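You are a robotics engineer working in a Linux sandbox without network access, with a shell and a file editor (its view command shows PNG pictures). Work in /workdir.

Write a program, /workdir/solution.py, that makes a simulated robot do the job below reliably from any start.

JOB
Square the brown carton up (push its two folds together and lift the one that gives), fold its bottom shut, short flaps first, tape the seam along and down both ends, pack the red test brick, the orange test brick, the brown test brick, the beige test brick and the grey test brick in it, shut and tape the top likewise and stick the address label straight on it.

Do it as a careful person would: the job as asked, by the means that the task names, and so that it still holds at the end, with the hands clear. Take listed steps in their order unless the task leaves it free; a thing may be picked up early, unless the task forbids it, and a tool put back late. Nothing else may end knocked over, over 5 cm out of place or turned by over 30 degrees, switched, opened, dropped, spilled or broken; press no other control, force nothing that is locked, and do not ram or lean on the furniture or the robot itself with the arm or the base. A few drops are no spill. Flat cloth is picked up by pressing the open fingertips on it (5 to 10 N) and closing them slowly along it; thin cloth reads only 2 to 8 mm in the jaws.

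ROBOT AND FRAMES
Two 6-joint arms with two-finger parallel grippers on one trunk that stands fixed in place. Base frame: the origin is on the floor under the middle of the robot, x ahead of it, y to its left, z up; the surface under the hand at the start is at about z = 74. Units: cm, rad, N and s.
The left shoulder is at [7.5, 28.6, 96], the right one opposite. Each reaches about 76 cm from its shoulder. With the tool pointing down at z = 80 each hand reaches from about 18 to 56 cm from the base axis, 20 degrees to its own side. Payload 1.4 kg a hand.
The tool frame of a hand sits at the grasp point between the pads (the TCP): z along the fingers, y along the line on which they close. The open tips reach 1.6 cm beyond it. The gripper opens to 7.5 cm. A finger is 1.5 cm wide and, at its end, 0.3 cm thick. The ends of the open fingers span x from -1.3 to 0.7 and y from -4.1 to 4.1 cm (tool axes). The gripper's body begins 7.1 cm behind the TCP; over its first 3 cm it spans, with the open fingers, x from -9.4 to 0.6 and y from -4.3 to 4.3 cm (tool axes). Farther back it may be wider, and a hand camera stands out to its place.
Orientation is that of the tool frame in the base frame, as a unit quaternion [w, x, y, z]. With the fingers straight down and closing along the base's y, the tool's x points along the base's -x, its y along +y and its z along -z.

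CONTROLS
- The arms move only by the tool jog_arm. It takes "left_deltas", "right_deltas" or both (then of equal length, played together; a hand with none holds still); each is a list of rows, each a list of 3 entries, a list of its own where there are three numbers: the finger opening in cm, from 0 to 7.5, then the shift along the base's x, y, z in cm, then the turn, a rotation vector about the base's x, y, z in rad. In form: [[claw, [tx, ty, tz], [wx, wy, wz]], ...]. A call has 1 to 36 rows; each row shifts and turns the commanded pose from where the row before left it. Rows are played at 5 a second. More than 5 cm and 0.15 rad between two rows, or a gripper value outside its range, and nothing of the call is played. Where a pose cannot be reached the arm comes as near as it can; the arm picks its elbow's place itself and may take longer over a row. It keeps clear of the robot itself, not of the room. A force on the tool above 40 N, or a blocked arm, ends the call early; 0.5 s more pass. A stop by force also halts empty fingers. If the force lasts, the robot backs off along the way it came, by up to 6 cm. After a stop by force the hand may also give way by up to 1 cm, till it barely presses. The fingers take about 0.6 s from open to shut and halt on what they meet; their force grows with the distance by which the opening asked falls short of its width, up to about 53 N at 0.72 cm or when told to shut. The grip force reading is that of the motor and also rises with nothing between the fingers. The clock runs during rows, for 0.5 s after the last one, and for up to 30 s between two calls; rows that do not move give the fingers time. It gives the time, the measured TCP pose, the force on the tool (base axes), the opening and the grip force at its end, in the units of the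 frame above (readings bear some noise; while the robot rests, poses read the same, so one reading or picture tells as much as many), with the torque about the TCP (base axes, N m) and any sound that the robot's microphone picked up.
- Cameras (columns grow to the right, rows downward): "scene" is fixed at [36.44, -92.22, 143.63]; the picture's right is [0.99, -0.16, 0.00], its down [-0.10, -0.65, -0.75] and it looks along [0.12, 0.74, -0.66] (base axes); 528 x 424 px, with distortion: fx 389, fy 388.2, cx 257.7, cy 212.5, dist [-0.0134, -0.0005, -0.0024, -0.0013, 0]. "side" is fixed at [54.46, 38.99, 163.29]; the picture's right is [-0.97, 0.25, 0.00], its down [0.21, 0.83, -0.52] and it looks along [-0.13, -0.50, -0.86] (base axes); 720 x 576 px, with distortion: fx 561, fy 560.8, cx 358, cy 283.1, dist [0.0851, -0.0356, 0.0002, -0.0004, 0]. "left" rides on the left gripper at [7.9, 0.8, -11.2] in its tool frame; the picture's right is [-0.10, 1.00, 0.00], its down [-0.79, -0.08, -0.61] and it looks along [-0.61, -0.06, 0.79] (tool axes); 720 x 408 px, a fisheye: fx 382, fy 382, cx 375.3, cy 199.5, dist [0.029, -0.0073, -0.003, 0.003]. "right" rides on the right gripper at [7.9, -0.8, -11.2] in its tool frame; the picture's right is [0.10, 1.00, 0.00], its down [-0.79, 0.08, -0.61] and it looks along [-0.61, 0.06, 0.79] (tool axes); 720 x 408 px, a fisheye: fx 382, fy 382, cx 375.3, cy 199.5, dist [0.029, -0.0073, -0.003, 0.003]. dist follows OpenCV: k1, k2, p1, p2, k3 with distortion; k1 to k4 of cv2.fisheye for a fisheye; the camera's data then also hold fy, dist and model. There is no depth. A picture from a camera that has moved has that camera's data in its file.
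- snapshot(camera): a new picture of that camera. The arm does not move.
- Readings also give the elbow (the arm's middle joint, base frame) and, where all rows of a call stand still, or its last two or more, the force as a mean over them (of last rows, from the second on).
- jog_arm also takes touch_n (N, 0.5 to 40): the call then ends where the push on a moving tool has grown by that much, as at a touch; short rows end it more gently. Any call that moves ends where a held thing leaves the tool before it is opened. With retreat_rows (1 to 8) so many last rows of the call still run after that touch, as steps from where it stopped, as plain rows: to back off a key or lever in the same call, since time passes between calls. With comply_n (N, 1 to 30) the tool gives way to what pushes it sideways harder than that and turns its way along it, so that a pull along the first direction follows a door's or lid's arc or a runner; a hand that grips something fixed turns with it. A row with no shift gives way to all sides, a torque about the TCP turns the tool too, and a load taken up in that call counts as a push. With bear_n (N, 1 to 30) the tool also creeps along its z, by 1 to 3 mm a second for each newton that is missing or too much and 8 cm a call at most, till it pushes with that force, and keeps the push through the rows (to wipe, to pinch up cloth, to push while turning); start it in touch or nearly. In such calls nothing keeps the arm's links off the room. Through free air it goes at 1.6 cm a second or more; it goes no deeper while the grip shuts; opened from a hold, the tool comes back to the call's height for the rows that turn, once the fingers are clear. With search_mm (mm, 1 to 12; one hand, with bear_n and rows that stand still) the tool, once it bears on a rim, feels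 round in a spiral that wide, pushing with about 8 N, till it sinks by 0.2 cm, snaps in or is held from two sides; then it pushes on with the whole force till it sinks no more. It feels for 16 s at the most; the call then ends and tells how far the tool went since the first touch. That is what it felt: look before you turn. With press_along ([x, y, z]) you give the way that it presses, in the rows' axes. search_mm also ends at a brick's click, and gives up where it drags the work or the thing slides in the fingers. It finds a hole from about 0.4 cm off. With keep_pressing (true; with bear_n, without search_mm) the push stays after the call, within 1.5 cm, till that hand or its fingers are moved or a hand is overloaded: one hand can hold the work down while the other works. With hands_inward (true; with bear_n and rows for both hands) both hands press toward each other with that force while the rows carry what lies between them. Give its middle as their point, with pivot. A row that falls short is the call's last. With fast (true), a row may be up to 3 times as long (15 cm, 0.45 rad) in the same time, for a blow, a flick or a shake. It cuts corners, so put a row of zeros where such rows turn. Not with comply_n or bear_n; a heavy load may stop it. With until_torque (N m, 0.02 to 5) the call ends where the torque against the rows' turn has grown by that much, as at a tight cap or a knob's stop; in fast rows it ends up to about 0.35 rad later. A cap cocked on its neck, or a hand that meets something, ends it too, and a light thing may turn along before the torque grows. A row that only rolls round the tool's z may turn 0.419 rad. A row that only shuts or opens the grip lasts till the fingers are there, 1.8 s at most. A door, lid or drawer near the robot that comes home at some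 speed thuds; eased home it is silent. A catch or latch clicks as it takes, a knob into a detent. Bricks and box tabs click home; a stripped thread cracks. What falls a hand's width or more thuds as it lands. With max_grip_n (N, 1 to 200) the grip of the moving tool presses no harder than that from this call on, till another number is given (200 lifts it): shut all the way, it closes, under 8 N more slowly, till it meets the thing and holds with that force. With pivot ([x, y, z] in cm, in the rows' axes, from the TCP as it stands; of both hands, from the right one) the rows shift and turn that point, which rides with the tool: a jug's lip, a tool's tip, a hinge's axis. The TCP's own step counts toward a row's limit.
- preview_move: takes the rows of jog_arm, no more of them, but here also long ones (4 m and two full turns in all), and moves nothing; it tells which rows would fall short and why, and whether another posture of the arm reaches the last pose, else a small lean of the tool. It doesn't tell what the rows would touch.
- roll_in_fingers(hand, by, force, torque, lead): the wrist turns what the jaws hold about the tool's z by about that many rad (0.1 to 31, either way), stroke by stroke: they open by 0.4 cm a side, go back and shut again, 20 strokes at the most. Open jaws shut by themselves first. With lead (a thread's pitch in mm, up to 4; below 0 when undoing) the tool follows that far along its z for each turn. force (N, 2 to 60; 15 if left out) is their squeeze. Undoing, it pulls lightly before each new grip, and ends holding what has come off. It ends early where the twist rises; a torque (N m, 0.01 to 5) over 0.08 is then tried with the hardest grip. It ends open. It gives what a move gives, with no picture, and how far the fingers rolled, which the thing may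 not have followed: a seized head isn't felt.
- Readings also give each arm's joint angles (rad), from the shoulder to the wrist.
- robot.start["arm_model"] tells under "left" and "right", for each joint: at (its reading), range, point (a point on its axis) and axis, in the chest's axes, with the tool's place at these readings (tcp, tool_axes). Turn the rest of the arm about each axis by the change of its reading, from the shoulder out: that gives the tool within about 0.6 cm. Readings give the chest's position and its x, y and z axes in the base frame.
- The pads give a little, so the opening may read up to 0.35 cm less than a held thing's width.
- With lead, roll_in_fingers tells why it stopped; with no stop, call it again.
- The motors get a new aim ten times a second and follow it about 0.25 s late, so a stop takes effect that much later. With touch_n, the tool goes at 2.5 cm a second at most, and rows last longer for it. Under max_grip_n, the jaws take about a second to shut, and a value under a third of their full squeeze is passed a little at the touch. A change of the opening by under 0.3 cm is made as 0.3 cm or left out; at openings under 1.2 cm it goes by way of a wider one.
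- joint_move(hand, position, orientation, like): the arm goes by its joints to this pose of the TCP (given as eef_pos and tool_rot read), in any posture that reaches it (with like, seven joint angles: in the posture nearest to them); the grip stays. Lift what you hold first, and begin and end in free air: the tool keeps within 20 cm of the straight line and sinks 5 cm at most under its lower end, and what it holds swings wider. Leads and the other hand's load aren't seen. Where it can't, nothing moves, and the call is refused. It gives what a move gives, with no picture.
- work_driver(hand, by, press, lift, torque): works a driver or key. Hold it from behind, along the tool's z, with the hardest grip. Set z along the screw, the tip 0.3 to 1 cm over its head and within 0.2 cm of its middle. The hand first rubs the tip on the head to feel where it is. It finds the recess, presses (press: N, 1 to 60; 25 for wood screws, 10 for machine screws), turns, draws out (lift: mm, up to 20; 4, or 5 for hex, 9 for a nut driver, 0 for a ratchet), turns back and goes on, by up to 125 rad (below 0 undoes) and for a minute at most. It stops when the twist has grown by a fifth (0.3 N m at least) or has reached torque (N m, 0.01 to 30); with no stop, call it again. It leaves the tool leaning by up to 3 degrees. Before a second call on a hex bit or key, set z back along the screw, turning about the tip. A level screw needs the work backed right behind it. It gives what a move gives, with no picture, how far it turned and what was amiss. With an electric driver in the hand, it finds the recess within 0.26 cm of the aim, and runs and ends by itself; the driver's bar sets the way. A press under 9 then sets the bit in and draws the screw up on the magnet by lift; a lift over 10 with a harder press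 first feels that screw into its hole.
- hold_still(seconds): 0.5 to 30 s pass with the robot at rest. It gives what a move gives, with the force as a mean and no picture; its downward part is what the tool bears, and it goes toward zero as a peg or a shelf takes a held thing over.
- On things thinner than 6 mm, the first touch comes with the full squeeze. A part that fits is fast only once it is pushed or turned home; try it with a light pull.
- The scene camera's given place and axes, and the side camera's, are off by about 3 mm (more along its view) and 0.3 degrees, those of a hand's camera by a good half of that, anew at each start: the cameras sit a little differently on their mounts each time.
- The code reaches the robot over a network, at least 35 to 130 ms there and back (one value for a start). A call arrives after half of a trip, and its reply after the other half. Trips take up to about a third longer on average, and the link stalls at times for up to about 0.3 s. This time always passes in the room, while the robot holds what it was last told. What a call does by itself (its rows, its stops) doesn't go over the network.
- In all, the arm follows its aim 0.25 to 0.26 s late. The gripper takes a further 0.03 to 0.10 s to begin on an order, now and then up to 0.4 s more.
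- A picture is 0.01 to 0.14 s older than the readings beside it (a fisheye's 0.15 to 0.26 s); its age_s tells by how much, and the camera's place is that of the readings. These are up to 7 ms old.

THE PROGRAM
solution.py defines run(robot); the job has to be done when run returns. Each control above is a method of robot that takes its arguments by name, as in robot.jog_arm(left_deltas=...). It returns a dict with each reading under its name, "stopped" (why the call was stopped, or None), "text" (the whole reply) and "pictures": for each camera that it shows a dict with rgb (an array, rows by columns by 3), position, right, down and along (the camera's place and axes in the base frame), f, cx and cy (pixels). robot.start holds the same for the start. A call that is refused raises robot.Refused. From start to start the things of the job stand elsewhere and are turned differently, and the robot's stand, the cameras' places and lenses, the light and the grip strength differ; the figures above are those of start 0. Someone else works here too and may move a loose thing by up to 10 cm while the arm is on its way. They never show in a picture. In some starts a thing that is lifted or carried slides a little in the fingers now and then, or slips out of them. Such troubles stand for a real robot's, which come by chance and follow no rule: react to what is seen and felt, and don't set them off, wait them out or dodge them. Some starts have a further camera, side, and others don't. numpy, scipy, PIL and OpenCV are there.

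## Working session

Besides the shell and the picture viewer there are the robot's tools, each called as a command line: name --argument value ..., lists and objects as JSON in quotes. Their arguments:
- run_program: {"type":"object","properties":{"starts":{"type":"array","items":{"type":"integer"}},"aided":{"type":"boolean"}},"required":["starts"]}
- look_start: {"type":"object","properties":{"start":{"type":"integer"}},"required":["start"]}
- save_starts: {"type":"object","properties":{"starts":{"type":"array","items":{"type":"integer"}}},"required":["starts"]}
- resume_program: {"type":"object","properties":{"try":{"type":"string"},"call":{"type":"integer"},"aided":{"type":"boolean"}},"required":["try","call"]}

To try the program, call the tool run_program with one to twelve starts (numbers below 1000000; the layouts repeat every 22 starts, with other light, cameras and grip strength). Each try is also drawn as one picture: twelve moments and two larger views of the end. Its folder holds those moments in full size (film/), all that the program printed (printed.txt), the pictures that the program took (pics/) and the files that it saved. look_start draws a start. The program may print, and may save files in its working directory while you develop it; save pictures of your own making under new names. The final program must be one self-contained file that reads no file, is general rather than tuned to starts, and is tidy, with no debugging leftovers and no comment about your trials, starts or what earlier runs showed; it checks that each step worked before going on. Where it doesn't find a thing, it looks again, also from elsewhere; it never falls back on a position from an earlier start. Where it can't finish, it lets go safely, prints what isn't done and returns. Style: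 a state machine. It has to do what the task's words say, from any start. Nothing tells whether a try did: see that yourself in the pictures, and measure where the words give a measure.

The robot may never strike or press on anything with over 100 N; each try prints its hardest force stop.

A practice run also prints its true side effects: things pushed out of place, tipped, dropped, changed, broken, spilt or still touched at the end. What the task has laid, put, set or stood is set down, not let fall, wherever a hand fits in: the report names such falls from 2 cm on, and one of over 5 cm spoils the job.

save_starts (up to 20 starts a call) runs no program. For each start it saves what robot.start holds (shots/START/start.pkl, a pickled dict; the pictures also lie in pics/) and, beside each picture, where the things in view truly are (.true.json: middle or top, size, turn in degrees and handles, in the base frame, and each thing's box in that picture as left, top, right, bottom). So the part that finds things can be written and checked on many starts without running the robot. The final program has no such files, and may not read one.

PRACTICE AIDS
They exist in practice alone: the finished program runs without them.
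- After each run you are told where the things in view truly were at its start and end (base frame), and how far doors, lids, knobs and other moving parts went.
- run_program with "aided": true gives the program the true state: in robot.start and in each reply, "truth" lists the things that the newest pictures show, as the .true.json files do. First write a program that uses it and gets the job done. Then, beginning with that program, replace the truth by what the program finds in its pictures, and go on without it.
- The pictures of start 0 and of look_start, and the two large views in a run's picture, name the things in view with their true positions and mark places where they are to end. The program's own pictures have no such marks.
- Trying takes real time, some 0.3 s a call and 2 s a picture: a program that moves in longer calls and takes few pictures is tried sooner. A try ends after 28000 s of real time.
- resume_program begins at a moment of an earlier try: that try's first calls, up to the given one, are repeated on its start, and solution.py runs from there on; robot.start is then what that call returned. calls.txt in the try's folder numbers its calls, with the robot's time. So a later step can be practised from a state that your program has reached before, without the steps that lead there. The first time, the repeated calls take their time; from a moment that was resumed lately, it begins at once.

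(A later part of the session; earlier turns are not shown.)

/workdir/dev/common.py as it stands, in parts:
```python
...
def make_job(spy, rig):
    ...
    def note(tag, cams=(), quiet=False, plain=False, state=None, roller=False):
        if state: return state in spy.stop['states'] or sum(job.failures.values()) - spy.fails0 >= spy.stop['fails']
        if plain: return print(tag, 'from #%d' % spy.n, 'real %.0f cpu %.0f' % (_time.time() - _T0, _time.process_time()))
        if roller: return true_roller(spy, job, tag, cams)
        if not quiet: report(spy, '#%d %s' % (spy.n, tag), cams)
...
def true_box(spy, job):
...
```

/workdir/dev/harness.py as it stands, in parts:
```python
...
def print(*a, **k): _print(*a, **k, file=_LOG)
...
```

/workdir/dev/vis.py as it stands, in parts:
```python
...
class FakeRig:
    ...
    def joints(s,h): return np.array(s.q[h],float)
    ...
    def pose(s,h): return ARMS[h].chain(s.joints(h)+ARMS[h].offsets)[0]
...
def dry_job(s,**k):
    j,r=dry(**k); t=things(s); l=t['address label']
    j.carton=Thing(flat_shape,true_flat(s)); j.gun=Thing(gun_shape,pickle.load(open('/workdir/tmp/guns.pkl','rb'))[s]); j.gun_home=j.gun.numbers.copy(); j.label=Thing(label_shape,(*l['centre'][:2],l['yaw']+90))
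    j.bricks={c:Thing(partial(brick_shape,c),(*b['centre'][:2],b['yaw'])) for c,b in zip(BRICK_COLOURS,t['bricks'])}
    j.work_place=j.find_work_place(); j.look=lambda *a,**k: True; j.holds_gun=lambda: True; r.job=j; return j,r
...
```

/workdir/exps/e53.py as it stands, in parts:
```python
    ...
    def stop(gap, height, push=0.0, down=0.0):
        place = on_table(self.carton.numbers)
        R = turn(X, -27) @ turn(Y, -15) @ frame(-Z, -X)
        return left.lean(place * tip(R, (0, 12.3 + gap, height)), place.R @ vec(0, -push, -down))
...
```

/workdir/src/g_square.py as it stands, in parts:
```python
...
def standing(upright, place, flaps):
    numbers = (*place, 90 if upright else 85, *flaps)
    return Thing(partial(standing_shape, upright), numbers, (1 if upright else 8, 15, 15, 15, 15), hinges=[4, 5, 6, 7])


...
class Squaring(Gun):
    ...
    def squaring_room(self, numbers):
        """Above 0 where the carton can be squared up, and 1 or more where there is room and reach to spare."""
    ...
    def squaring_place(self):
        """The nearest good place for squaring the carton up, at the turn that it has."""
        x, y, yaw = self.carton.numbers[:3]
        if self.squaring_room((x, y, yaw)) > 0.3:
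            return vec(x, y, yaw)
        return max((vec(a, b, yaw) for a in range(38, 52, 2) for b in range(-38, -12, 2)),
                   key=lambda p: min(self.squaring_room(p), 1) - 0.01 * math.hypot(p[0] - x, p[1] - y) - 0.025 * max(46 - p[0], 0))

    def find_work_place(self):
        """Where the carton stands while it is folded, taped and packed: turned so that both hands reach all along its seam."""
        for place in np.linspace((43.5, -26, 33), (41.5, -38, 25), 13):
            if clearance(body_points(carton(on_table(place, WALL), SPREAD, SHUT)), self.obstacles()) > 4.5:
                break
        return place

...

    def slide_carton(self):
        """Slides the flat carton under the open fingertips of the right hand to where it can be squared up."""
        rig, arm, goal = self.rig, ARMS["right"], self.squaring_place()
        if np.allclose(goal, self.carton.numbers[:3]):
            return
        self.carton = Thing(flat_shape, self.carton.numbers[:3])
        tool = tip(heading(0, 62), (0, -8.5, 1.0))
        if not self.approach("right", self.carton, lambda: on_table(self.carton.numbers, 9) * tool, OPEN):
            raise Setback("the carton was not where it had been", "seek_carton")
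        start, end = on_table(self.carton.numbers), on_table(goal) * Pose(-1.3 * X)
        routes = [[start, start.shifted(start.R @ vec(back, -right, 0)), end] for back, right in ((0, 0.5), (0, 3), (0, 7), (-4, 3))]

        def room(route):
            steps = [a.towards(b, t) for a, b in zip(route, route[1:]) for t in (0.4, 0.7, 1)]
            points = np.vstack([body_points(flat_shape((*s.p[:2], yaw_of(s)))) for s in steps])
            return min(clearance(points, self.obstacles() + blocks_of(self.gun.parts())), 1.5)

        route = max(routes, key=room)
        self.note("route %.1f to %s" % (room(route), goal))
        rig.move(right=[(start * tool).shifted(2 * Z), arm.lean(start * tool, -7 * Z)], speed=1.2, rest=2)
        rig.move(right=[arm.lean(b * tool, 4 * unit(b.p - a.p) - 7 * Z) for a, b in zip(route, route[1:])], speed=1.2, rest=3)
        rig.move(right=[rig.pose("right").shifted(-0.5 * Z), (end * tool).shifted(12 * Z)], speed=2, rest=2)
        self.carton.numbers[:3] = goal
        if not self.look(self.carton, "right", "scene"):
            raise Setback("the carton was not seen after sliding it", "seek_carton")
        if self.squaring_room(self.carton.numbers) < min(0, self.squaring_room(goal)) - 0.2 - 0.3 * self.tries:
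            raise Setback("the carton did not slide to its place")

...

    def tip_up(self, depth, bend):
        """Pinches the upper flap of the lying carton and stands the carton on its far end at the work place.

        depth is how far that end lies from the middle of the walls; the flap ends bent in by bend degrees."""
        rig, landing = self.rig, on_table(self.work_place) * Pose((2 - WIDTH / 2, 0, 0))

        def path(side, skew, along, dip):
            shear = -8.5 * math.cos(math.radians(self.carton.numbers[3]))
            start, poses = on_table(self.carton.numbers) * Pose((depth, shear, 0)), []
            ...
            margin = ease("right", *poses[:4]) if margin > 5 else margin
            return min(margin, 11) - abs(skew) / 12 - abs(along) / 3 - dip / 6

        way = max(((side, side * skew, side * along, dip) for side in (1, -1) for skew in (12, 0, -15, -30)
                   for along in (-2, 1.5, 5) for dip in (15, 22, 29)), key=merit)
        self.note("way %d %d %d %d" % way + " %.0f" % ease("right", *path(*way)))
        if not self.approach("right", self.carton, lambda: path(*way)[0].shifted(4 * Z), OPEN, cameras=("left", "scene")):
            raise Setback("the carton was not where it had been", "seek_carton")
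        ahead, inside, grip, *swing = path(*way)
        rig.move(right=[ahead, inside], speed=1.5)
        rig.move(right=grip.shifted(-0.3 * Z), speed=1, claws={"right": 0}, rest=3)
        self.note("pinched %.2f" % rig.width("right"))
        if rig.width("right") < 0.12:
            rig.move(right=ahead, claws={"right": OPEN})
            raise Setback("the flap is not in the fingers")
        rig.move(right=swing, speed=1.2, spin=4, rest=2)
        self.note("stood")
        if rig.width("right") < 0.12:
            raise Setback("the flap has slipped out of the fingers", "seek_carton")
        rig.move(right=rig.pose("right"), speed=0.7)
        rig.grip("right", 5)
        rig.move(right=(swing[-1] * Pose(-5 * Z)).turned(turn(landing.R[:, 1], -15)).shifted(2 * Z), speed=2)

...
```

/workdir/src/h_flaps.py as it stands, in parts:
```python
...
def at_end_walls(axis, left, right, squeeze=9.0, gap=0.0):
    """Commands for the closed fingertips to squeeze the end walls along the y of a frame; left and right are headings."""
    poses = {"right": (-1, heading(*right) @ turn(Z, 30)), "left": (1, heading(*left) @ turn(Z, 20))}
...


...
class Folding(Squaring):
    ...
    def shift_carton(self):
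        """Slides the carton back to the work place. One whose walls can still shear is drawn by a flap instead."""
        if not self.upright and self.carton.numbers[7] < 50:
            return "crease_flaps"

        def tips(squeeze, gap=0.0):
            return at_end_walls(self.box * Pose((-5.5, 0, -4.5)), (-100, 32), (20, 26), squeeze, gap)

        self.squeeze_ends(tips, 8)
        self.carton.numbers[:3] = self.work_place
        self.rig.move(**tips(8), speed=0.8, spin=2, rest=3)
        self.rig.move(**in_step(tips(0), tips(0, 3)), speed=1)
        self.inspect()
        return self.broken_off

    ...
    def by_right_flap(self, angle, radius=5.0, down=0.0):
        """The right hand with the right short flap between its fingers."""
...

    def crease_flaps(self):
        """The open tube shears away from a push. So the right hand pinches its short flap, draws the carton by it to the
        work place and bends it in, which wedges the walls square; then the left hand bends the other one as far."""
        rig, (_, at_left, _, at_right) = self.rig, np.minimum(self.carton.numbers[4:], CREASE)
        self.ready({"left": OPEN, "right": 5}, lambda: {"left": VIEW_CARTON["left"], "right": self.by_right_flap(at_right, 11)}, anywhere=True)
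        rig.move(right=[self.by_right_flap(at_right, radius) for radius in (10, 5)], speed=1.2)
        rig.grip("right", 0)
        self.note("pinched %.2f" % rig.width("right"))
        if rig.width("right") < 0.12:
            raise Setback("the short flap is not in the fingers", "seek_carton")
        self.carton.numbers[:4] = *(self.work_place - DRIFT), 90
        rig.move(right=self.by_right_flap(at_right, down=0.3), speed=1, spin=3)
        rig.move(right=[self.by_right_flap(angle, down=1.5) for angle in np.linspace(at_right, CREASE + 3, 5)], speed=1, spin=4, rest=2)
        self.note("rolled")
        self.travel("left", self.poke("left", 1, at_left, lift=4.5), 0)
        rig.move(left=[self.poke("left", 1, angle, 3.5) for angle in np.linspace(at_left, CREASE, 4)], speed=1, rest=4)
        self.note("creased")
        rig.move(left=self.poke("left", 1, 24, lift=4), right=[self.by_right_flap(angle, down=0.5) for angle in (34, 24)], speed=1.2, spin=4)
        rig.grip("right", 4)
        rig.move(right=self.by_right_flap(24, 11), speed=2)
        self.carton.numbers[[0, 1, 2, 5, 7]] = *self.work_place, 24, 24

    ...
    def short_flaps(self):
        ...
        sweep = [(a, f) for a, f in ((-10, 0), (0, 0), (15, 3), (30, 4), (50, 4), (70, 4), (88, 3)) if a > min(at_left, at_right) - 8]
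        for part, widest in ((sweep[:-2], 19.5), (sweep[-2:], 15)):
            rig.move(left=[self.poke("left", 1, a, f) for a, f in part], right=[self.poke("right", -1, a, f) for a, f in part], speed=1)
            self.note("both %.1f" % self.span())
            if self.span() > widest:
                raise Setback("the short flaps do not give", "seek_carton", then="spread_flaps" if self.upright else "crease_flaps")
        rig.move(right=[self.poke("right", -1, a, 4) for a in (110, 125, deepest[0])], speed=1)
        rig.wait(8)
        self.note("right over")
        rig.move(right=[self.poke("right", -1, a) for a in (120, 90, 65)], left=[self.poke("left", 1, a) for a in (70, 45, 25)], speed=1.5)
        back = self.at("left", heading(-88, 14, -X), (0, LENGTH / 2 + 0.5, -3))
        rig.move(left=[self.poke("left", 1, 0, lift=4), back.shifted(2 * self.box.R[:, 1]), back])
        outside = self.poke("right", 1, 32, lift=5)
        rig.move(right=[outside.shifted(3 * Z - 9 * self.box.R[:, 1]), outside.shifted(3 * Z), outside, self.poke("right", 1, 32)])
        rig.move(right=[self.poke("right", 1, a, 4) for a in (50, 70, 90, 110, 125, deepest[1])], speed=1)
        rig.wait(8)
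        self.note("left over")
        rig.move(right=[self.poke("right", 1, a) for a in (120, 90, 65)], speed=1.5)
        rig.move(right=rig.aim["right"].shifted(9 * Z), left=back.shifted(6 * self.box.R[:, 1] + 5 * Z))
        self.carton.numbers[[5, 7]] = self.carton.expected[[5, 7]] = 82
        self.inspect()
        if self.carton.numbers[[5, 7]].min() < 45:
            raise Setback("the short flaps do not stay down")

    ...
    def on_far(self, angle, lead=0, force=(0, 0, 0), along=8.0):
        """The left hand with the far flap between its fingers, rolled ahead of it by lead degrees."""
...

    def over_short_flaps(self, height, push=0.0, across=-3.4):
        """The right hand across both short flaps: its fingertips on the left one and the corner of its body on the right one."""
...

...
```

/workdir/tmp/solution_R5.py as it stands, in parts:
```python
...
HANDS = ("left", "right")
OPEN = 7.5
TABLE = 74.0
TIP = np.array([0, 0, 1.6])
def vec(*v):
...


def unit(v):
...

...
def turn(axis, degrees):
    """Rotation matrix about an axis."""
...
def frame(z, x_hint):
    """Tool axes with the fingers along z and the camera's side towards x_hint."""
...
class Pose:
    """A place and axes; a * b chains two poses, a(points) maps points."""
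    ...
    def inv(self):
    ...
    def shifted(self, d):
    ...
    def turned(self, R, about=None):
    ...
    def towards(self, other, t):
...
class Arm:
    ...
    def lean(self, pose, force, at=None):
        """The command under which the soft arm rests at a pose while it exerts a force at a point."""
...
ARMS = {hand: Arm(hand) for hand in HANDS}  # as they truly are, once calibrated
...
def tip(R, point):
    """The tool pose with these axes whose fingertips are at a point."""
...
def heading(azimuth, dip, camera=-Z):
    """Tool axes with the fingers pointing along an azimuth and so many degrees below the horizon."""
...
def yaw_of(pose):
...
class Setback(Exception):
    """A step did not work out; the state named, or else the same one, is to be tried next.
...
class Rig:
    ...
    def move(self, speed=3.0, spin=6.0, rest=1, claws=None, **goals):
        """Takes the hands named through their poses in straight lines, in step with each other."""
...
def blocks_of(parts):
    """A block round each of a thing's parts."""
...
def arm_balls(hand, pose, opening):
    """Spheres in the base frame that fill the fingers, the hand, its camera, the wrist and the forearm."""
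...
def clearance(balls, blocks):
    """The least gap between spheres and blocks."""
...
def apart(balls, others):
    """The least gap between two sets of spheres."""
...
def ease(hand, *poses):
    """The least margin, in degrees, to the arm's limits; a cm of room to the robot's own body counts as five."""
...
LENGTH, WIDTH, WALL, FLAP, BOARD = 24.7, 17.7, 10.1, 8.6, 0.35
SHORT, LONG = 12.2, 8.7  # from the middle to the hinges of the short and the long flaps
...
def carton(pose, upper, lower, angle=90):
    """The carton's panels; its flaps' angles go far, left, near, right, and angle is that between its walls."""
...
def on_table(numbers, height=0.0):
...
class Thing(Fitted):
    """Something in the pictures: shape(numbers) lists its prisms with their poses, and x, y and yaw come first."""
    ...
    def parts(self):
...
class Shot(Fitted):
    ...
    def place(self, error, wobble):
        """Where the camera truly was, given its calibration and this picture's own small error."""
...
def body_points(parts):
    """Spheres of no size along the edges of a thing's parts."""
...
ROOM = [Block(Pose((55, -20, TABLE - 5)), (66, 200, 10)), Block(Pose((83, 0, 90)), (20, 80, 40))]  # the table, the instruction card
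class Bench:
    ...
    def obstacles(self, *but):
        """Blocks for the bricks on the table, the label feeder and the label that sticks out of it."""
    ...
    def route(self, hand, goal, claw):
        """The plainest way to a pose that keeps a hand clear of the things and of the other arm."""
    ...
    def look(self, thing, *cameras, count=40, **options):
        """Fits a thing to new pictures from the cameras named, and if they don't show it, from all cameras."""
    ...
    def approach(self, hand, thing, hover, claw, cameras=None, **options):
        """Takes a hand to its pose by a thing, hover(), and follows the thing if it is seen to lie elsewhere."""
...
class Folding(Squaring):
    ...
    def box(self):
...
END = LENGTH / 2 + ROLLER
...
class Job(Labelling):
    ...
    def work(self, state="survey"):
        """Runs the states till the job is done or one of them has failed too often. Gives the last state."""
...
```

```bash
cd /workdir && python3 - <<'EOF'
def sub(path, old, new):
    s=open(path).read()
    assert s.count(old)==1, (path, old, s.count(old))
    open(path,'w').write(s.replace(old,new))
g='src/g_square.py'
sub(g,'''        """The nearest good place for squaring the carton up, at the turn that it has."""
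        x, y, yaw = self.carton.numbers[:3]
        if self.squaring_room((x, y, yaw)) > 0.3:
            return vec(x, y, yaw)
        return max((vec(a, b, yaw) for a in''','''        """The nearest good place for squaring the carton up, at the turn that it has unless that is to the right."""
        x, y, yaw = self.carton.numbers[:3]
        if self.squaring_room((x, y, yaw)) > 0.3:
            return vec(x, y, yaw)
        return max((vec(a, b, max(yaw, 0)) for a in''')
sub(g,'''    def slide_carton(self):
        """Slides the flat carton under the open fingertips of the right hand to where it can be squared up."""
        rig, arm, goal = self.rig, ARMS["right"], self.squaring_place()
''','''    def drag(self, tool, route, force):
        """Slides the carton through some places under the open right fingertips; tool is their pose on it."""
        rig, arm = self.rig, ARMS["right"]
        rig.move(right=[(route[0] * tool).shifted(2 * Z), arm.lean(route[0] * tool, -force * Z)], speed=1.2, rest=2)
        rig.move(right=[arm.lean(b * tool, 0.57 * force * unit(b.p - a.p) - force * Z) for a, b in zip(route, route[1:])], speed=1.2, rest=3)
        self.note("dragged", ["scene"])
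        rig.move(right=[rig.pose("right").shifted(-0.5 * Z), (route[-1] * tool).shifted(12 * Z)], speed=2, rest=2)

    def slide_carton(self):
        """Slides the flat carton to where it can be squared up."""
        goal = self.squaring_place()
''')
sub(g,'''        rig.move(right=[(start * tool).shifted(2 * Z), arm.lean(start * tool, -7 * Z)], speed=1.2, rest=2)
        rig.move(right=[arm.lean(b * tool, 4 * unit(b.p - a.p) - 7 * Z) for a, b in zip(route, route[1:])], speed=1.2, rest=3)
        rig.move(right=[rig.pose("right").shifted(-0.5 * Z), (end * tool).shifted(12 * Z)], speed=2, rest=2)
        self.carton.numbers[:3] = goal
''','''        self.drag(tool, route, 7)
        self.carton.numbers[:3] = goal
''')
s=open(g).read()
a=s.index('    def tip_up(self, depth, bend):'); b=s.index('        ahead, inside, grip, *swing = path(*way)')
s=s[:a]+'''    def swing_up(self, numbers, depth, bend, side, skew, along, dip):
        """The right hand's poses up to a pinch on the upper flap of the lying carton, and on till that stands at the work place."""
        landing, shear = on_table(self.work_place) * Pose((2 - WIDTH / 2, 0, 0)), -8.5 * math.cos(math.radians(numbers[3]))
        start, poses = on_table(numbers) * Pose((depth, shear, 0)), []
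        for part, angle, bent, lift in ((0, 0, -dip, 0), (0.1, 20, -dip / 2, 2), (0.6, 40, -8, 2.5), (1, 55, -7, 2),
                                        (1, 68, 0.1 * bend, 0.3), (1, 80, 0.6 * bend, -0.6), (1, 90, bend, -0.7)):
            walls = start.towards(landing, part).shifted(lift * Z) * Pose(R=turn(Y, angle)) * Pose((-depth, 0, WIDTH / 2))
            flap = walls * Pose((-WALL / 2, 0, LONG), turn(Y, -bent))
            poses.append(flap * Pose((-6.4, along + shear, 0), turn(Z, skew) @ frame(X, side * Y)))
        level_with_flap = poses[0].shifted((TABLE + WIDTH + 0.2 - poses[0].p[2]) * Z)
        return [level_with_flap * Pose(-5 * Z), level_with_flap, *poses]

    def best_pinch(self, *carton):
        """The arm's margin and the way (side, skew, along, dip) for the best of those swings."""
        def rate(way):
            poses = self.swing_up(*carton, *way)
            margin = ARMS["right"].margin(*poses)
            margin = ease("right", *poses[:4]) if margin > 5 else margin
            return min(margin, 11) - abs(way[1]) / 12 - abs(way[2]) / 3 - way[3] / 6, margin, way

        return max(rate((side, side * skew, side * along, dip)) for side in (1, -1) for skew in (12, 0, -15, -30)
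                   for along in (-2, 1.5, 5) for dip in (15, 22, 29))[1:]

    def shift_tube(self):
        """Slides the lying carton by its upper wall to where the right hand has more room for the flap."""
        numbers = self.carton.numbers

        def merit(goal):
            room = clearance(body_points(self.carton.shape(goal)), ROOM[1:] + self.obstacles())
            return min(self.best_pinch(goal, WALL / 2 + FLAP, 16)[0], 10, 4 * room - 4) - np.linalg.norm((goal - numbers)[:3] / (8, 8, 25))

        goal = max((vec(x, numbers[1] + y, numbers[2] + yaw, numbers[3]) for x in (45, 49) for y in (-4, 0, 4) for yaw in (0, 10)), key=merit)
        tool = tip(heading(-numbers[2] / 2, 62), 17 * (turn(X, -numbers[3]) @ -Y) + 0.4 * Z)
        self.note("shift to %s %.1f" % (goal, merit(goal)))
        if not self.approach("right", self.carton, lambda: on_table(self.carton.numbers, 6) * tool, OPEN, cameras=("left", "scene")):
            raise Setback("the carton was not where it had been", "seek_carton")
        self.drag(tool, [on_table(self.carton.numbers), on_table(goal)], 4)
        self.carton.numbers[:3] = goal[:3]
        if not self.look(self.carton, "left", "scene", count=60):
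            raise Setback("the carton was not seen after sliding it", "seek_carton")
        return "square" if self.carton.numbers[3] < 70 else self.broken_off

    def tip_up(self, depth, bend):
        """Pinches the upper flap of the lying carton and stands the carton on its far end at the work place.

        depth is how far that end lies from the middle of the walls; the flap ends bent in by bend degrees."""
        rig, (margin, way) = self.rig, self.best_pinch(self.carton.numbers, depth, bend)
        self.note("way %d %d %d %d" % way + " %.0f" % margin)
        if margin < 3.5 + 1.5 * self.tries and self.visits["shift_tube"] <= self.tries / 2 + self.upright:
            raise Setback("the arm has too little room for the flap", "shift_tube")

        def path():
            return self.swing_up(self.carton.numbers, depth, bend, *way)

        if not self.approach("right", self.carton, lambda: path()[0].shifted(4 * Z), OPEN, cameras=("left", "scene")):
            raise Setback("the carton was not where it had been", "seek_carton")
'''+s[b:]
s=s.replace('ahead, inside, grip, *swing = path(*way)','ahead, inside, grip, *swing = path()')
s=s.replace('.turned(turn(landing.R[:, 1], -15))','.turned(turn(on_table(self.work_place).R[:, 1], -15))')
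s=s.replace(' and self.visits["shift_tube"] <= self.tries / 2 + self.upright:',' and self.visits["shift_tube"] <= self.tries / 2 + self.seams:')
open(g,'w').write(s)
h='src/h_flaps.py'
sub(h,'''        if not self.upright and self.carton.numbers[7] < 50:
            return "crease_flaps"''','''        if not self.upright and not self.visits["long_flaps"] and self.carton.numbers[7] < 50:
            return "crease_flaps"''')
sub(h,'''        rig.move(right=[self.by_right_flap(at_right, radius) for radius in (10, 5)], speed=1.2)
''','''        if self.tries and self.carton.numbers[7] > 60:
            return "short_flaps"
        rig.move(right=[self.by_right_flap(at_right, radius) for radius in (10, 5)], speed=1.2)
''')
sub(h,'''        self.note("right over")''','''        self.note("right over", ["scene", "left", "right"])''')
sub(h,'''        self.note("left over")''','''        self.note("left over", ["scene", "left", "right"])''')
EOF
cat > tmp/t97.py <<'EOF'
exec(open('/workdir/dev/vis.py').read())
for s in (5,6,9,13,18,19):
    j,r=dry_job(s); p=j.squaring_place(); j.work_place=j.find_work_place(); print(s,np.round(j.carton.numbers),'->',np.round(p),'room %.2f'%j.squaring_room(p),j.best_pinch(vec(p[0]+1,p[1]+4,p[2]-2,82),WALL/2+FLAP,16), j.work_place)
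j,r=dry_job(5); j.work_place=j.find_work_place()
j.carton=Thing(tube_shape,(39.9,-30.7,-10,78),(20,),hinges=[3]); j.broken_off='stand_up'
j.approach=lambda *a,**k: True; j.look=lambda *a,**k: True
def drag(tool,route,f): print([ (ease('right',q*tool).round(1), ease('right',(q*tool).shifted(6*Z)).round(1), (q*tool).p) for q in route], clearance(arm_balls('right',route[0]*tool,OPEN),blocks_of(j.carton.parts())))
j.drag=drag; j.note=lambda *a,**k: print(a)
t=time.time(); print(j.shift_tube(), time.time()-t, j.best_pinch(j.carton.numbers,WALL/2+FLAP,16))
j,r=dry_job(16); j.work_place=j.find_work_place(); print(j.work_place)
for up in (False,True):
  j.upright=up; j.carton=standing(up,j.work_place,(0,75,0,80))
  for st in ((11,0,.5),(6.5,0,.5),(3,0,-1),(1.5,0,-3.2),(-.8,5,-3.4)):
    P=j.over_short_flaps(*st); print(up,st,ease('right',P).round(1),[apart(arm_balls('right',P,0),arm_balls('left',j.on_far(a,6),0)).round(1) for a in (0,28,52)], clearance(arm_balls('right',P,0),blocks_of([j.carton.parts()[i] for i in (1,7)])).round(1))
j.upright=False; j.carton=standing(False,(54,-26.3,55),(0,75,0,80))
for g in (3,0):
  e=at_end_walls(j.box * Pose((-5.5, 0, -4.5)), (-100, 32), (20, 26), 8*(g==0), g); print({h:ease(h,p).round(1) for h,p in e.items()},{h:clearance(arm_balls(h,p,0),j.obstacles()+ROOM).round(1) for h,p in e.items()})
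EOF
python3 tmp/t97.py
```

```text
5 [ 52. -26.   0.] -> [ 40. -36.   0.] room 1.10 (np.float64(4.1355012774701265), (1, 0, -2, 29)) [ 42.33 -33.    28.33]
6 [ 52. -23.  -2.] -> [ 46. -30.   0.] room 1.29 (np.float64(10.884241380549895), (-1, -12, 2, 22)) [ 43.5 -26.   33. ]
9 [ 50. -13.  -2.] -> [ 48. -22.   0.] room 1.06 (np.float64(15.95276578989635), (-1, -12, 2, 15)) [ 43.5 -26.   33. ]
13 [ 51. -16.  -2.] -> [ 50. -26.   0.] room 1.03 (np.float64(15.582582600900082), (-1, -12, 2, 15)) [ 43.5 -26.   33. ]
18 [ 47. -14.  -4.] -> [ 46. -22.   0.] room 1.17 (np.float64(15.195749991024998), (-1, -12, 2, 15)) [ 43.5 -26.   33. ]
19 [ 52. -23.  -5.] -> [ 46. -30.   0.] room 1.05 (np.float64(10.884241380549895), (-1, -12, 2, 22)) [ 43.5 -26.   33. ]
('shift to [ 45.  -34.7   0.   78. ] 9.1',)
[(np.float64(48.2), np.float64(41.1), array([ 38.54, -34.12,  92.44])), (np.float64(52.2), np.float64(38.8), array([ 44.25, -38.3 ,  92.44]))] -0.07423277939660691
stand_up 3.670471429824829 (np.float64(15.083820162102512), (1, 0, -2, 29))
[ 43.5 -26.   33. ]
False (11, 0, 0.5) -33.9 [np.float64(7.1), np.float64(3.5), np.float64(4.8)] 5.2
False (6.5, 0, 0.5) -21.0 [np.float64(7.6), np.float64(3.6), np.float64(2.2)] 2.6
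False (3, 0, -1) -11.6 [np.float64(9.5), np.float64(6.0), np.float64(3.0)] 2.6
False (1.5, 0, -3.2) -6.9 [np.float64(11.7), np.float64(8.2), np.float64(4.9)] 0.3
False (-0.8, 5, -3.4) 1.7 [np.float64(12.5), np.float64(8.0), np.float64(7.3)] 0.3
True (11, 0, 0.5) -12.6 [np.float64(7.1), np.float64(3.5), np.float64(4.8)] 5.2
True (6.5, 0, 0.5) -3.9 [np.float64(7.6), np.float64(3.6), np.float64(2.2)] 2.9
True (3, 0, -1) 3.6 [np.float64(9.5), np.float64(6.0), np.float64(3.0)] 2.6
True (1.5, 0, -3.2) 7.8 [np.float64(11.7), np.float64(8.2), np.float64(4.9)] 0.3
True (-0.8, 5, -3.4) 15.6 [np.float64(12.5), np.float64(8.0), np.float64(7.3)] 0.2
Traceback (most recent call last):
  File "/workdir/tmp/t97.py", line 17, in <module>
    e=at_end_walls(j.box * Pose((-5.5, 0, -4.5)), (-100, 32), (20, 26), 8*(g==0), g); print({h:ease(h,p).round(1) for h,p in e.items()},{h:clearance(arm_balls(h,p,0),j.obstacles()+ROOM).round(1) for h,p in e.items()})
                                                                                               ^^^^^^^^^^^^^^^
AttributeError: 'float' object has no attribute 'round'
```

```bash
cd /workdir && dev/x <<'EOF'
def experiment(spy, rig):
    job = make_job(spy, rig); note = job.note
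    def more(tag, *a, **k):
        r = note(tag, *a, **k)
        if isinstance(tag, str) and tag.split()[0] in ('right', 'left', 'both', 'creased', 'rolled') and job.work_place is not None:
            b = true_box(spy, job)
            print('      box est', job.carton.numbers.round(1), 'true', b.p.round(1), '%.0f' % yaw_of(b), *(f"{h} tip {job.box.inv()(rig.pose(h)(TIP)).round(1)} aim {job.box.inv()(rig.aim[h](TIP)).round(1)} F {(job.box.R.T @ np.array(rig.last.get(h + '_mean force', rig.last[h + '_wrist_force']))).round()} q {rig.joints(h).round()}" for h in HANDS))
        return r
    job.note = more
    spy.stop.update(states=('stand_up',), fails=5)
    state = job.work()
    if state == 'stand_up':
        job.work_place = job.find_work_place(); job.broken_off = 'stand_up'
        print('pinch', job.best_pinch(job.carton.numbers, WALL / 2 + FLAP, 16))
        spy.stop.update(states=('shut_flaps',), fails=4)
        state = job.work('shift_tube')
    print('== END', state, '#%d' % spy.n)
EOF
```

```text
built e83
```

run_program --starts '[313,324,335,346]' --aided true

```text
start 313: the program ran to its end; ended at 451 s after 209 calls; force stops 0; side effects: none; picture: runs/085_start313/film.png
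truly, at the start (base frame, cm): test brick middle [41.5, 0.0, 75.6], turned 161.0 degrees; brown carton inside top [47.5, -26.5, 82.8], turned -90.0 degrees; test brick middle [62.4, 11.6, 75.6], turned 161.0 degrees; test brick middle [46.0, -10.4, 75.6], turned 5.0 degrees; test brick middle [50.2, 13.1, 75.6], turned 167.0 degrees; test brick middle [55.0, -6.0, 75.6], turned -97.0 degrees; address label middle [63.5, -2.0, 81.5], turned -90.0 degrees; brown carton left bottom flap middle [43.0, -23.0, 74.9], turned to 0.0 degrees (shut 90.0, open 0.0); brown carton front bottom flap middle [42.6, -26.5, 74.2], turned to 0.0 degrees (shut 90.0, open 0.0); brown carton left wall middle [52.0, -23.0, 74.9], turned to 2.0 degrees (shut 90.0, open 0.0); brown carton back bottom flap middle [42.6, -43.5, 75.2], turned to 0.0 degrees (shut 90.0, open 0.0); brown carton right bottom flap middle [43.0, -47.0, 74.5], turned to -0.0 degrees (shut 90.0, open 0.0); brown carton back wall middle [52.0, -43.5, 75.2], turned to 178.0 degrees (shut 90.0, open 0.0); brown carton left top flap middle [61.0, -23.0, 74.9], turned to 0.0 degrees (shut 90.0, open 0.0); brown carton front top flap middle [61.4, -26.5, 74.2], turned to 0.0 degrees (shut 90.0, open 0.0); brown carton right wall middle [52.0, -47.0, 74.5], turned to 2.0 degrees (shut 90.0, open 0.0)
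truly, at the end (base frame, cm): brown carton middle [34.1, -35.2, 87.6], turned -63.0 degrees; test brick middle [41.5, 0.0, 75.6], turned 161.0 degrees; brown carton inside top [41.8, -31.3, 92.1], turned -63.0 degrees; test brick middle [62.4, 11.6, 75.6], turned 161.0 degrees; test brick middle [46.4, -8.3, 75.6], turned -10.0 degrees; test brick middle [50.2, 13.1, 75.6], turned 167.0 degrees; test brick middle [55.0, -6.0, 75.6], turned -97.0 degrees; address label middle [63.5, -2.0, 81.5], turned -90.0 degrees; brown carton front bottom flap middle [37.2, -33.6, 95.3], turned to 53.4 degrees (shut 90.0, open 0.0); brown carton left wall middle [36.5, -20.6, 87.6], turned to 88.4 degrees (shut 90.0, open 0.0); brown carton left bottom flap middle [38.3, -24.5, 92.2], turned to 91.3 degrees (shut 90.0, open 0.0); brown carton right bottom flap middle [45.5, -38.5, 92.5], turned to 88.3 degrees (shut 90.0, open 0.0); brown carton back bottom flap middle [47.2, -29.1, 95.9], turned to 42.4 degrees (shut 90.0, open 0.0); brown carton left top flap middle [36.5, -20.7, 78.7], turned to 1.3 degrees (shut 90.0, open 0.0); brown carton right wall middle [47.4, -42.3, 87.6], turned to 88.4 degrees (shut 90.0, open 0.0); brown carton back wall middle [49.8, -27.8, 87.6], turned to 91.6 degrees (shut 90.0, open 0.0)
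truly, parts that move: brown carton left bottom flap turns from 90 (shut) to 0 (open) degrees: 0 at the start, 0 to 150.8 on the way, 91.3 at the end; brown carton front bottom flap turns from 90 (shut) to 0 (open) degrees: 0 at the start, -4.1 to 90.3 on the way, 53.4 at the end; brown carton left wall turns from 90 (shut) to 0 (open) degrees: 2 at the start, 2 to 120.6 on the way, 88.4 at the end; brown carton back bottom flap turns from 90 (shut) to 0 (open) degrees: 0 at the start, -8.3 to 77.4 on the way, 42.4 at the end; brown carton right bottom flap turns from 90 (shut) to 0 (open) degrees: -0 at the start, -1.2 to 145.8 on the way, 88.3 at the end; brown carton back wall turns from 90 (shut) to 0 (open) degrees: 178 at the start, 45 to 178 on the way, 91.6 at the end; brown carton left top flap turns from 90 (shut) to 0 (open) degrees: 0 at the start, 0 to 2.2 on the way, 1.3 at the end; brown carton front top flap turns from 90 (shut) to 0 (open) degrees: 0 at the start, 0 to 2 on the way, 1.9 at the end

start 324: the program ran to its end; ended at 394 s after 192 calls; force stops 0; side effects: none; picture: runs/085_start324/film.png
truly, at the start (base frame, cm): brown carton middle [45.1, -23.4, 74.2], turned -77.0 degrees; test brick middle [37.1, 27.7, 75.6], turned -15.0 degrees; brown carton inside top [40.7, -24.4, 82.8], turned -77.0 degrees; test brick middle [40.3, 5.7, 75.6], turned -17.0 degrees; test brick middle [28.6, -3.7, 75.6], turned 31.0 degrees; test brick middle [34.7, 14.3, 75.6], turned -9.0 degrees; test brick middle [47.9, 17.0, 75.6], turned -171.0 degrees; address label middle [54.4, 1.0, 81.5], turned -111.0 degrees; brown carton left bottom flap middle [35.5, -22.0, 74.9], turned to 0.0 degrees (shut 90.0, open 0.0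); brown carton front bottom flap middle [36.0, -25.5, 74.2], turned to 0.0 degrees (shut 90.0, open 0.0); brown carton left wall middle [44.3, -19.9, 74.9], turned to 2.0 degrees (shut 90.0, open 0.0); brown carton left top flap middle [53.0, -17.9, 74.9], turned to 0.0 degrees (shut 90.0, open 0.0); brown carton front top flap middle [54.2, -21.2, 74.2], turned to 0.0 degrees (shut 90.0, open 0.0); brown carton back bottom flap middle [39.9, -42.1, 75.2], turned to 0.0 degrees (shut 90.0, open 0.0); brown carton back wall middle [49.0, -39.9, 75.2], turned to 178.0 degrees (shut 90.0, open 0.0); label feeder middle [56.8, 0.0, 77.7], turned -111.0 degrees
truly, at the end (base frame, cm): brown carton middle [32.4, -30.9, 87.6], turned -65.0 degrees; test brick middle [37.1, 27.7, 75.6], turned -15.0 degrees; brown carton inside top [40.3, -27.2, 92.1], turned -65.0 degrees; test brick middle [40.3, 5.7, 75.6], turned -17.0 degrees; test brick middle [28.6, -3.7, 75.6], turned 31.0 degrees; test brick middle [34.7, 14.3, 75.6], turned -9.0 degrees; test brick middle [47.9, 17.0, 75.6], turned -171.0 degrees; address label middle [54.4, 1.0, 81.5], turned -111.0 degrees; brown carton front bottom flap middle [35.6, -29.4, 95.3], turned to 53.5 degrees (shut 90.0, open 0.0); brown carton left wall middle [35.2, -16.5, 87.6], turned to 87.7 degrees (shut 90.0, open 0.0); brown carton left bottom flap middle [36.9, -20.5, 92.0], turned to 93.9 degrees (shut 90.0, open 0.0); brown carton right bottom flap middle [43.9, -34.6, 92.0], turned to 94.6 degrees (shut 90.0, open 0.0); brown carton back bottom flap middle [45.8, -25.3, 95.9], turned to 42.2 degrees (shut 90.0, open 0.0); brown carton left top flap middle [35.2, -16.5, 78.7], turned to 0.6 degrees (shut 90.0, open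 0.0); brown carton back wall middle [48.4, -24.1, 87.6], turned to 92.3 degrees (shut 90.0, open 0.0); brown carton right wall middle [45.6, -38.5, 87.6], turned to 87.7 degrees (shut 90.0, open 0.0)
truly, parts that move: brown carton left bottom flap turns from 90 (shut) to 0 (open) degrees: 0 at the start, 0 to 154.9 on the way, 93.9 at the end; brown carton front bottom flap turns from 90 (shut) to 0 (open) degrees: 0 at the start, -3.7 to 90.5 on the way, 53.5 at the end; brown carton left wall turns from 90 (shut) to 0 (open) degrees: 2 at the start, 2 to 102 on the way, 87.7 at the end; brown carton left top flap turns from 90 (shut) to 0 (open) degrees: 0 at the start, 0 to 0.7 on the way, 0.6 at the end; brown carton front top flap turns from 90 (shut) to 0 (open) degrees: 0 at the start, -0.2 to 1.9 on the way, 1.9 at the end; brown carton back bottom flap turns from 90 (shut) to 0 (open) degrees: 0 at the start, -17.7 to 77.3 on the way, 42.2 at the end; brown carton back wall turns from 90 (shut) to 0 (open) degrees: 178 at the start, 45 to 178 on the way, 92.3 at the end; brown carton right bottom flap turns from 90 (shut) to 0 (open) degrees: -0 at the start, -2 to 156.2 on the way, 94.6 at the end

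start 335: the program ran to its end; ended at 414 s after 200 calls; force stops 0; side effects: none; picture: runs/085_start335/film.png
truly, at the start (base frame, cm): test brick middle [41.5, 0.0, 75.6], turned 161.0 degrees; brown carton inside top [47.5, -26.5, 82.8], turned -90.0 degrees; test brick middle [62.4, 11.6, 75.6], turned 161.0 degrees; test brick middle [46.0, -10.4, 75.6], turned 5.0 degrees; test brick middle [50.2, 13.1, 75.6], turned 167.0 degrees; test brick middle [55.0, -6.0, 75.6], turned -97.0 degrees; address label middle [63.5, -2.0, 81.5], turned -90.0 degrees; brown carton left bottom flap middle [43.0, -23.0, 74.9], turned to 0.0 degrees (shut 90.0, open 0.0); brown carton front bottom flap middle [42.6, -26.5, 74.2], turned to 0.0 degrees (shut 90.0, open 0.0); brown carton left wall middle [52.0, -23.0, 74.9], turned to 2.0 degrees (shut 90.0, open 0.0); brown carton back bottom flap middle [42.6, -43.5, 75.2], turned to 0.0 degrees (shut 90.0, open 0.0); brown carton left top flap middle [61.0, -23.0, 74.9], turned to 0.0 degrees (shut 90.0, open 0.0); brown carton right bottom flap middle [43.0, -47.0, 74.5], turned to -0.0 degrees (shut 90.0, open 0.0); brown carton front top flap middle [61.4, -26.5, 74.2], turned to 0.0 degrees (shut 90.0, open 0.0); brown carton back wall middle [52.0, -43.5, 75.2], turned to 178.0 degrees (shut 90.0, open 0.0)
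truly, at the end (base frame, cm): brown carton middle [33.4, -35.0, 87.6], turned -64.0 degrees; test brick middle [41.5, 0.0, 75.6], turned 161.0 degrees; brown carton inside top [41.2, -31.2, 92.1], turned -64.0 degrees; test brick middle [62.4, 11.6, 75.6], turned 161.0 degrees; test brick middle [46.0, -10.4, 75.6], turned 5.0 degrees; test brick middle [50.2, 13.1, 75.6], turned 167.0 degrees; test brick middle [55.0, -6.0, 75.6], turned -97.0 degrees; address label middle [63.5, -2.0, 81.5], turned -90.0 degrees; brown carton front bottom flap middle [36.5, -33.5, 95.3], turned to 53.3 degrees (shut 90.0, open 0.0); brown carton left wall middle [35.9, -20.6, 87.6], turned to 87.7 degrees (shut 90.0, open 0.0); brown carton left bottom flap middle [37.7, -24.5, 92.2], turned to 91.0 degrees (shut 90.0, open 0.0); brown carton right bottom flap middle [44.9, -38.5, 92.3], turned to 90.2 degrees (shut 90.0, open 0.0); brown carton back bottom flap middle [46.6, -29.2, 95.9], turned to 42.4 degrees (shut 90.0, open 0.0); brown carton left top flap middle [36.0, -20.6, 78.7], turned to 1.3 degrees (shut 90.0, open 0.0); brown carton right wall middle [46.7, -42.4, 87.6], turned to 87.7 degrees (shut 90.0, open 0.0); brown carton back wall middle [49.3, -27.9, 87.6], turned to 92.3 degrees (shut 90.0, open 0.0)
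truly, parts that move: brown carton left bottom flap turns from 90 (shut) to 0 (open) degrees: 0 at the start, 0 to 150.4 on the way, 91 at the end; brown carton front bottom flap turns from 90 (shut) to 0 (open) degrees: 0 at the start, -3.9 to 90.3 on the way, 53.3 at the end; brown carton left wall turns from 90 (shut) to 0 (open) degrees: 2 at the start, 2 to 99.9 on the way, 87.7 at the end; brown carton back bottom flap turns from 90 (shut) to 0 (open) degrees: 0 at the start, -17.5 to 77.5 on the way, 42.4 at the end; brown carton left top flap turns from 90 (shut) to 0 (open) degrees: 0 at the start, 0 to 1.7 on the way, 1.3 at the end; brown carton right bottom flap turns from 90 (shut) to 0 (open) degrees: -0 at the start, -3.4 to 148.7 on the way, 90.2 at the end; brown carton front top flap turns from 90 (shut) to 0 (open) degrees: 0 at the start, 0 to 1.5 on the way, 1.3 at the end; brown carton back wall turns from 90 (shut) to 0 (open) degrees: 178 at the start, 45 to 178 on the way, 92.3 at the end

start 346: the program ran to its end; ended at 390 s after 174 calls; force stops 0; side effects: none; picture: runs/085_start346/film.png
truly, at the start (base frame, cm): brown carton middle [45.1, -23.4, 74.2], turned -77.0 degrees; test brick middle [37.1, 27.7, 75.6], turned -15.0 degrees; brown carton inside top [40.7, -24.4, 82.8], turned -77.0 degrees; test brick middle [40.3, 5.7, 75.6], turned -17.0 degrees; test brick middle [28.6, -3.7, 75.6], turned 31.0 degrees; test brick middle [34.7, 14.3, 75.6], turned -9.0 degrees; test brick middle [47.9, 17.0, 75.6], turned -171.0 degrees; address label middle [54.4, 1.0, 81.5], turned -111.0 degrees; brown carton left bottom flap middle [35.5, -22.0, 74.9], turned to 0.0 degrees (shut 90.0, open 0.0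); brown carton front bottom flap middle [36.0, -25.5, 74.2], turned to 0.0 degrees (shut 90.0, open 0.0); brown carton left wall middle [44.3, -19.9, 74.9], turned to 2.0 degrees (shut 90.0, open 0.0); brown carton left top flap middle [53.0, -17.9, 74.9], turned to 0.0 degrees (shut 90.0, open 0.0); brown carton front top flap middle [54.2, -21.2, 74.2], turned to 0.0 degrees (shut 90.0, open 0.0); label feeder middle [56.8, 0.0, 77.7], turned -111.0 degrees; brown carton back bottom flap middle [39.9, -42.1, 75.2], turned to 0.0 degrees (shut 90.0, open 0.0); brown carton back wall middle [49.0, -39.9, 75.2], turned to 178.0 degrees (shut 90.0, open 0.0)
truly, at the end (base frame, cm): brown carton middle [38.5, -29.0, 87.6], turned -51.0 degrees; test brick middle [37.1, 27.7, 75.6], turned -15.0 degrees; brown carton inside top [45.3, -23.5, 92.1], turned -51.0 degrees; test brick middle [40.3, 5.7, 75.6], turned -17.0 degrees; test brick middle [28.6, -3.7, 75.6], turned 31.0 degrees; test brick middle [34.7, 14.3, 75.6], turned -9.0 degrees; test brick middle [47.9, 17.0, 75.6], turned -171.0 degrees; address label middle [54.4, 1.0, 81.5], turned -111.0 degrees; brown carton front bottom flap middle [41.2, -26.8, 95.3], turned to 53.2 degrees (shut 90.0, open 0.0); brown carton left wall middle [37.9, -14.3, 87.6], turned to 87.7 degrees (shut 90.0, open 0.0); brown carton left bottom flap middle [40.5, -17.8, 92.1], turned to 92.7 degrees (shut 90.0, open 0.0); brown carton right bottom flap middle [50.6, -29.8, 92.4], turned to 88.7 degrees (shut 90.0, open 0.0); brown carton back bottom flap middle [50.2, -20.4, 95.9], turned to 42.4 degrees (shut 90.0, open 0.0); brown carton left top flap middle [37.9, -14.3, 78.6], turned to 0.9 degrees (shut 90.0, open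 0.0); brown carton right wall middle [53.1, -33.3, 87.6], turned to 87.7 degrees (shut 90.0, open 0.0); brown carton back wall middle [52.5, -18.6, 87.6], turned to 92.3 degrees (shut 90.0, open 0.0)
truly, parts that move: brown carton left bottom flap turns from 90 (shut) to 0 (open) degrees: 0 at the start, 0 to 152.9 on the way, 92.7 at the end; brown carton front bottom flap turns from 90 (shut) to 0 (open) degrees: 0 at the start, -4.2 to 90.3 on the way, 53.2 at the end; brown carton left wall turns from 90 (shut) to 0 (open) degrees: 2 at the start, 2 to 135 on the way, 87.7 at the end; brown carton left top flap turns from 90 (shut) to 0 (open) degrees: 0 at the start, 0 to 1.2 on the way, 0.9 at the end; brown carton front top flap turns from 90 (shut) to 0 (open) degrees: 0 at the start, -13.8 to 2.3 on the way, -0.5 at the end; brown carton back bottom flap turns from 90 (shut) to 0 (open) degrees: 0 at the start, -19.2 to 77.7 on the way, 42.4 at the end; brown carton back wall turns from 90 (shut) to 0 (open) degrees: 178 at the start, 45 to 178 on the way, 92.3 at the end; brown carton back top flap turns from 90 (shut) to 0 (open) degrees: 0 at the start, -0.6 to 3 on the way, 1.5 at the end
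```

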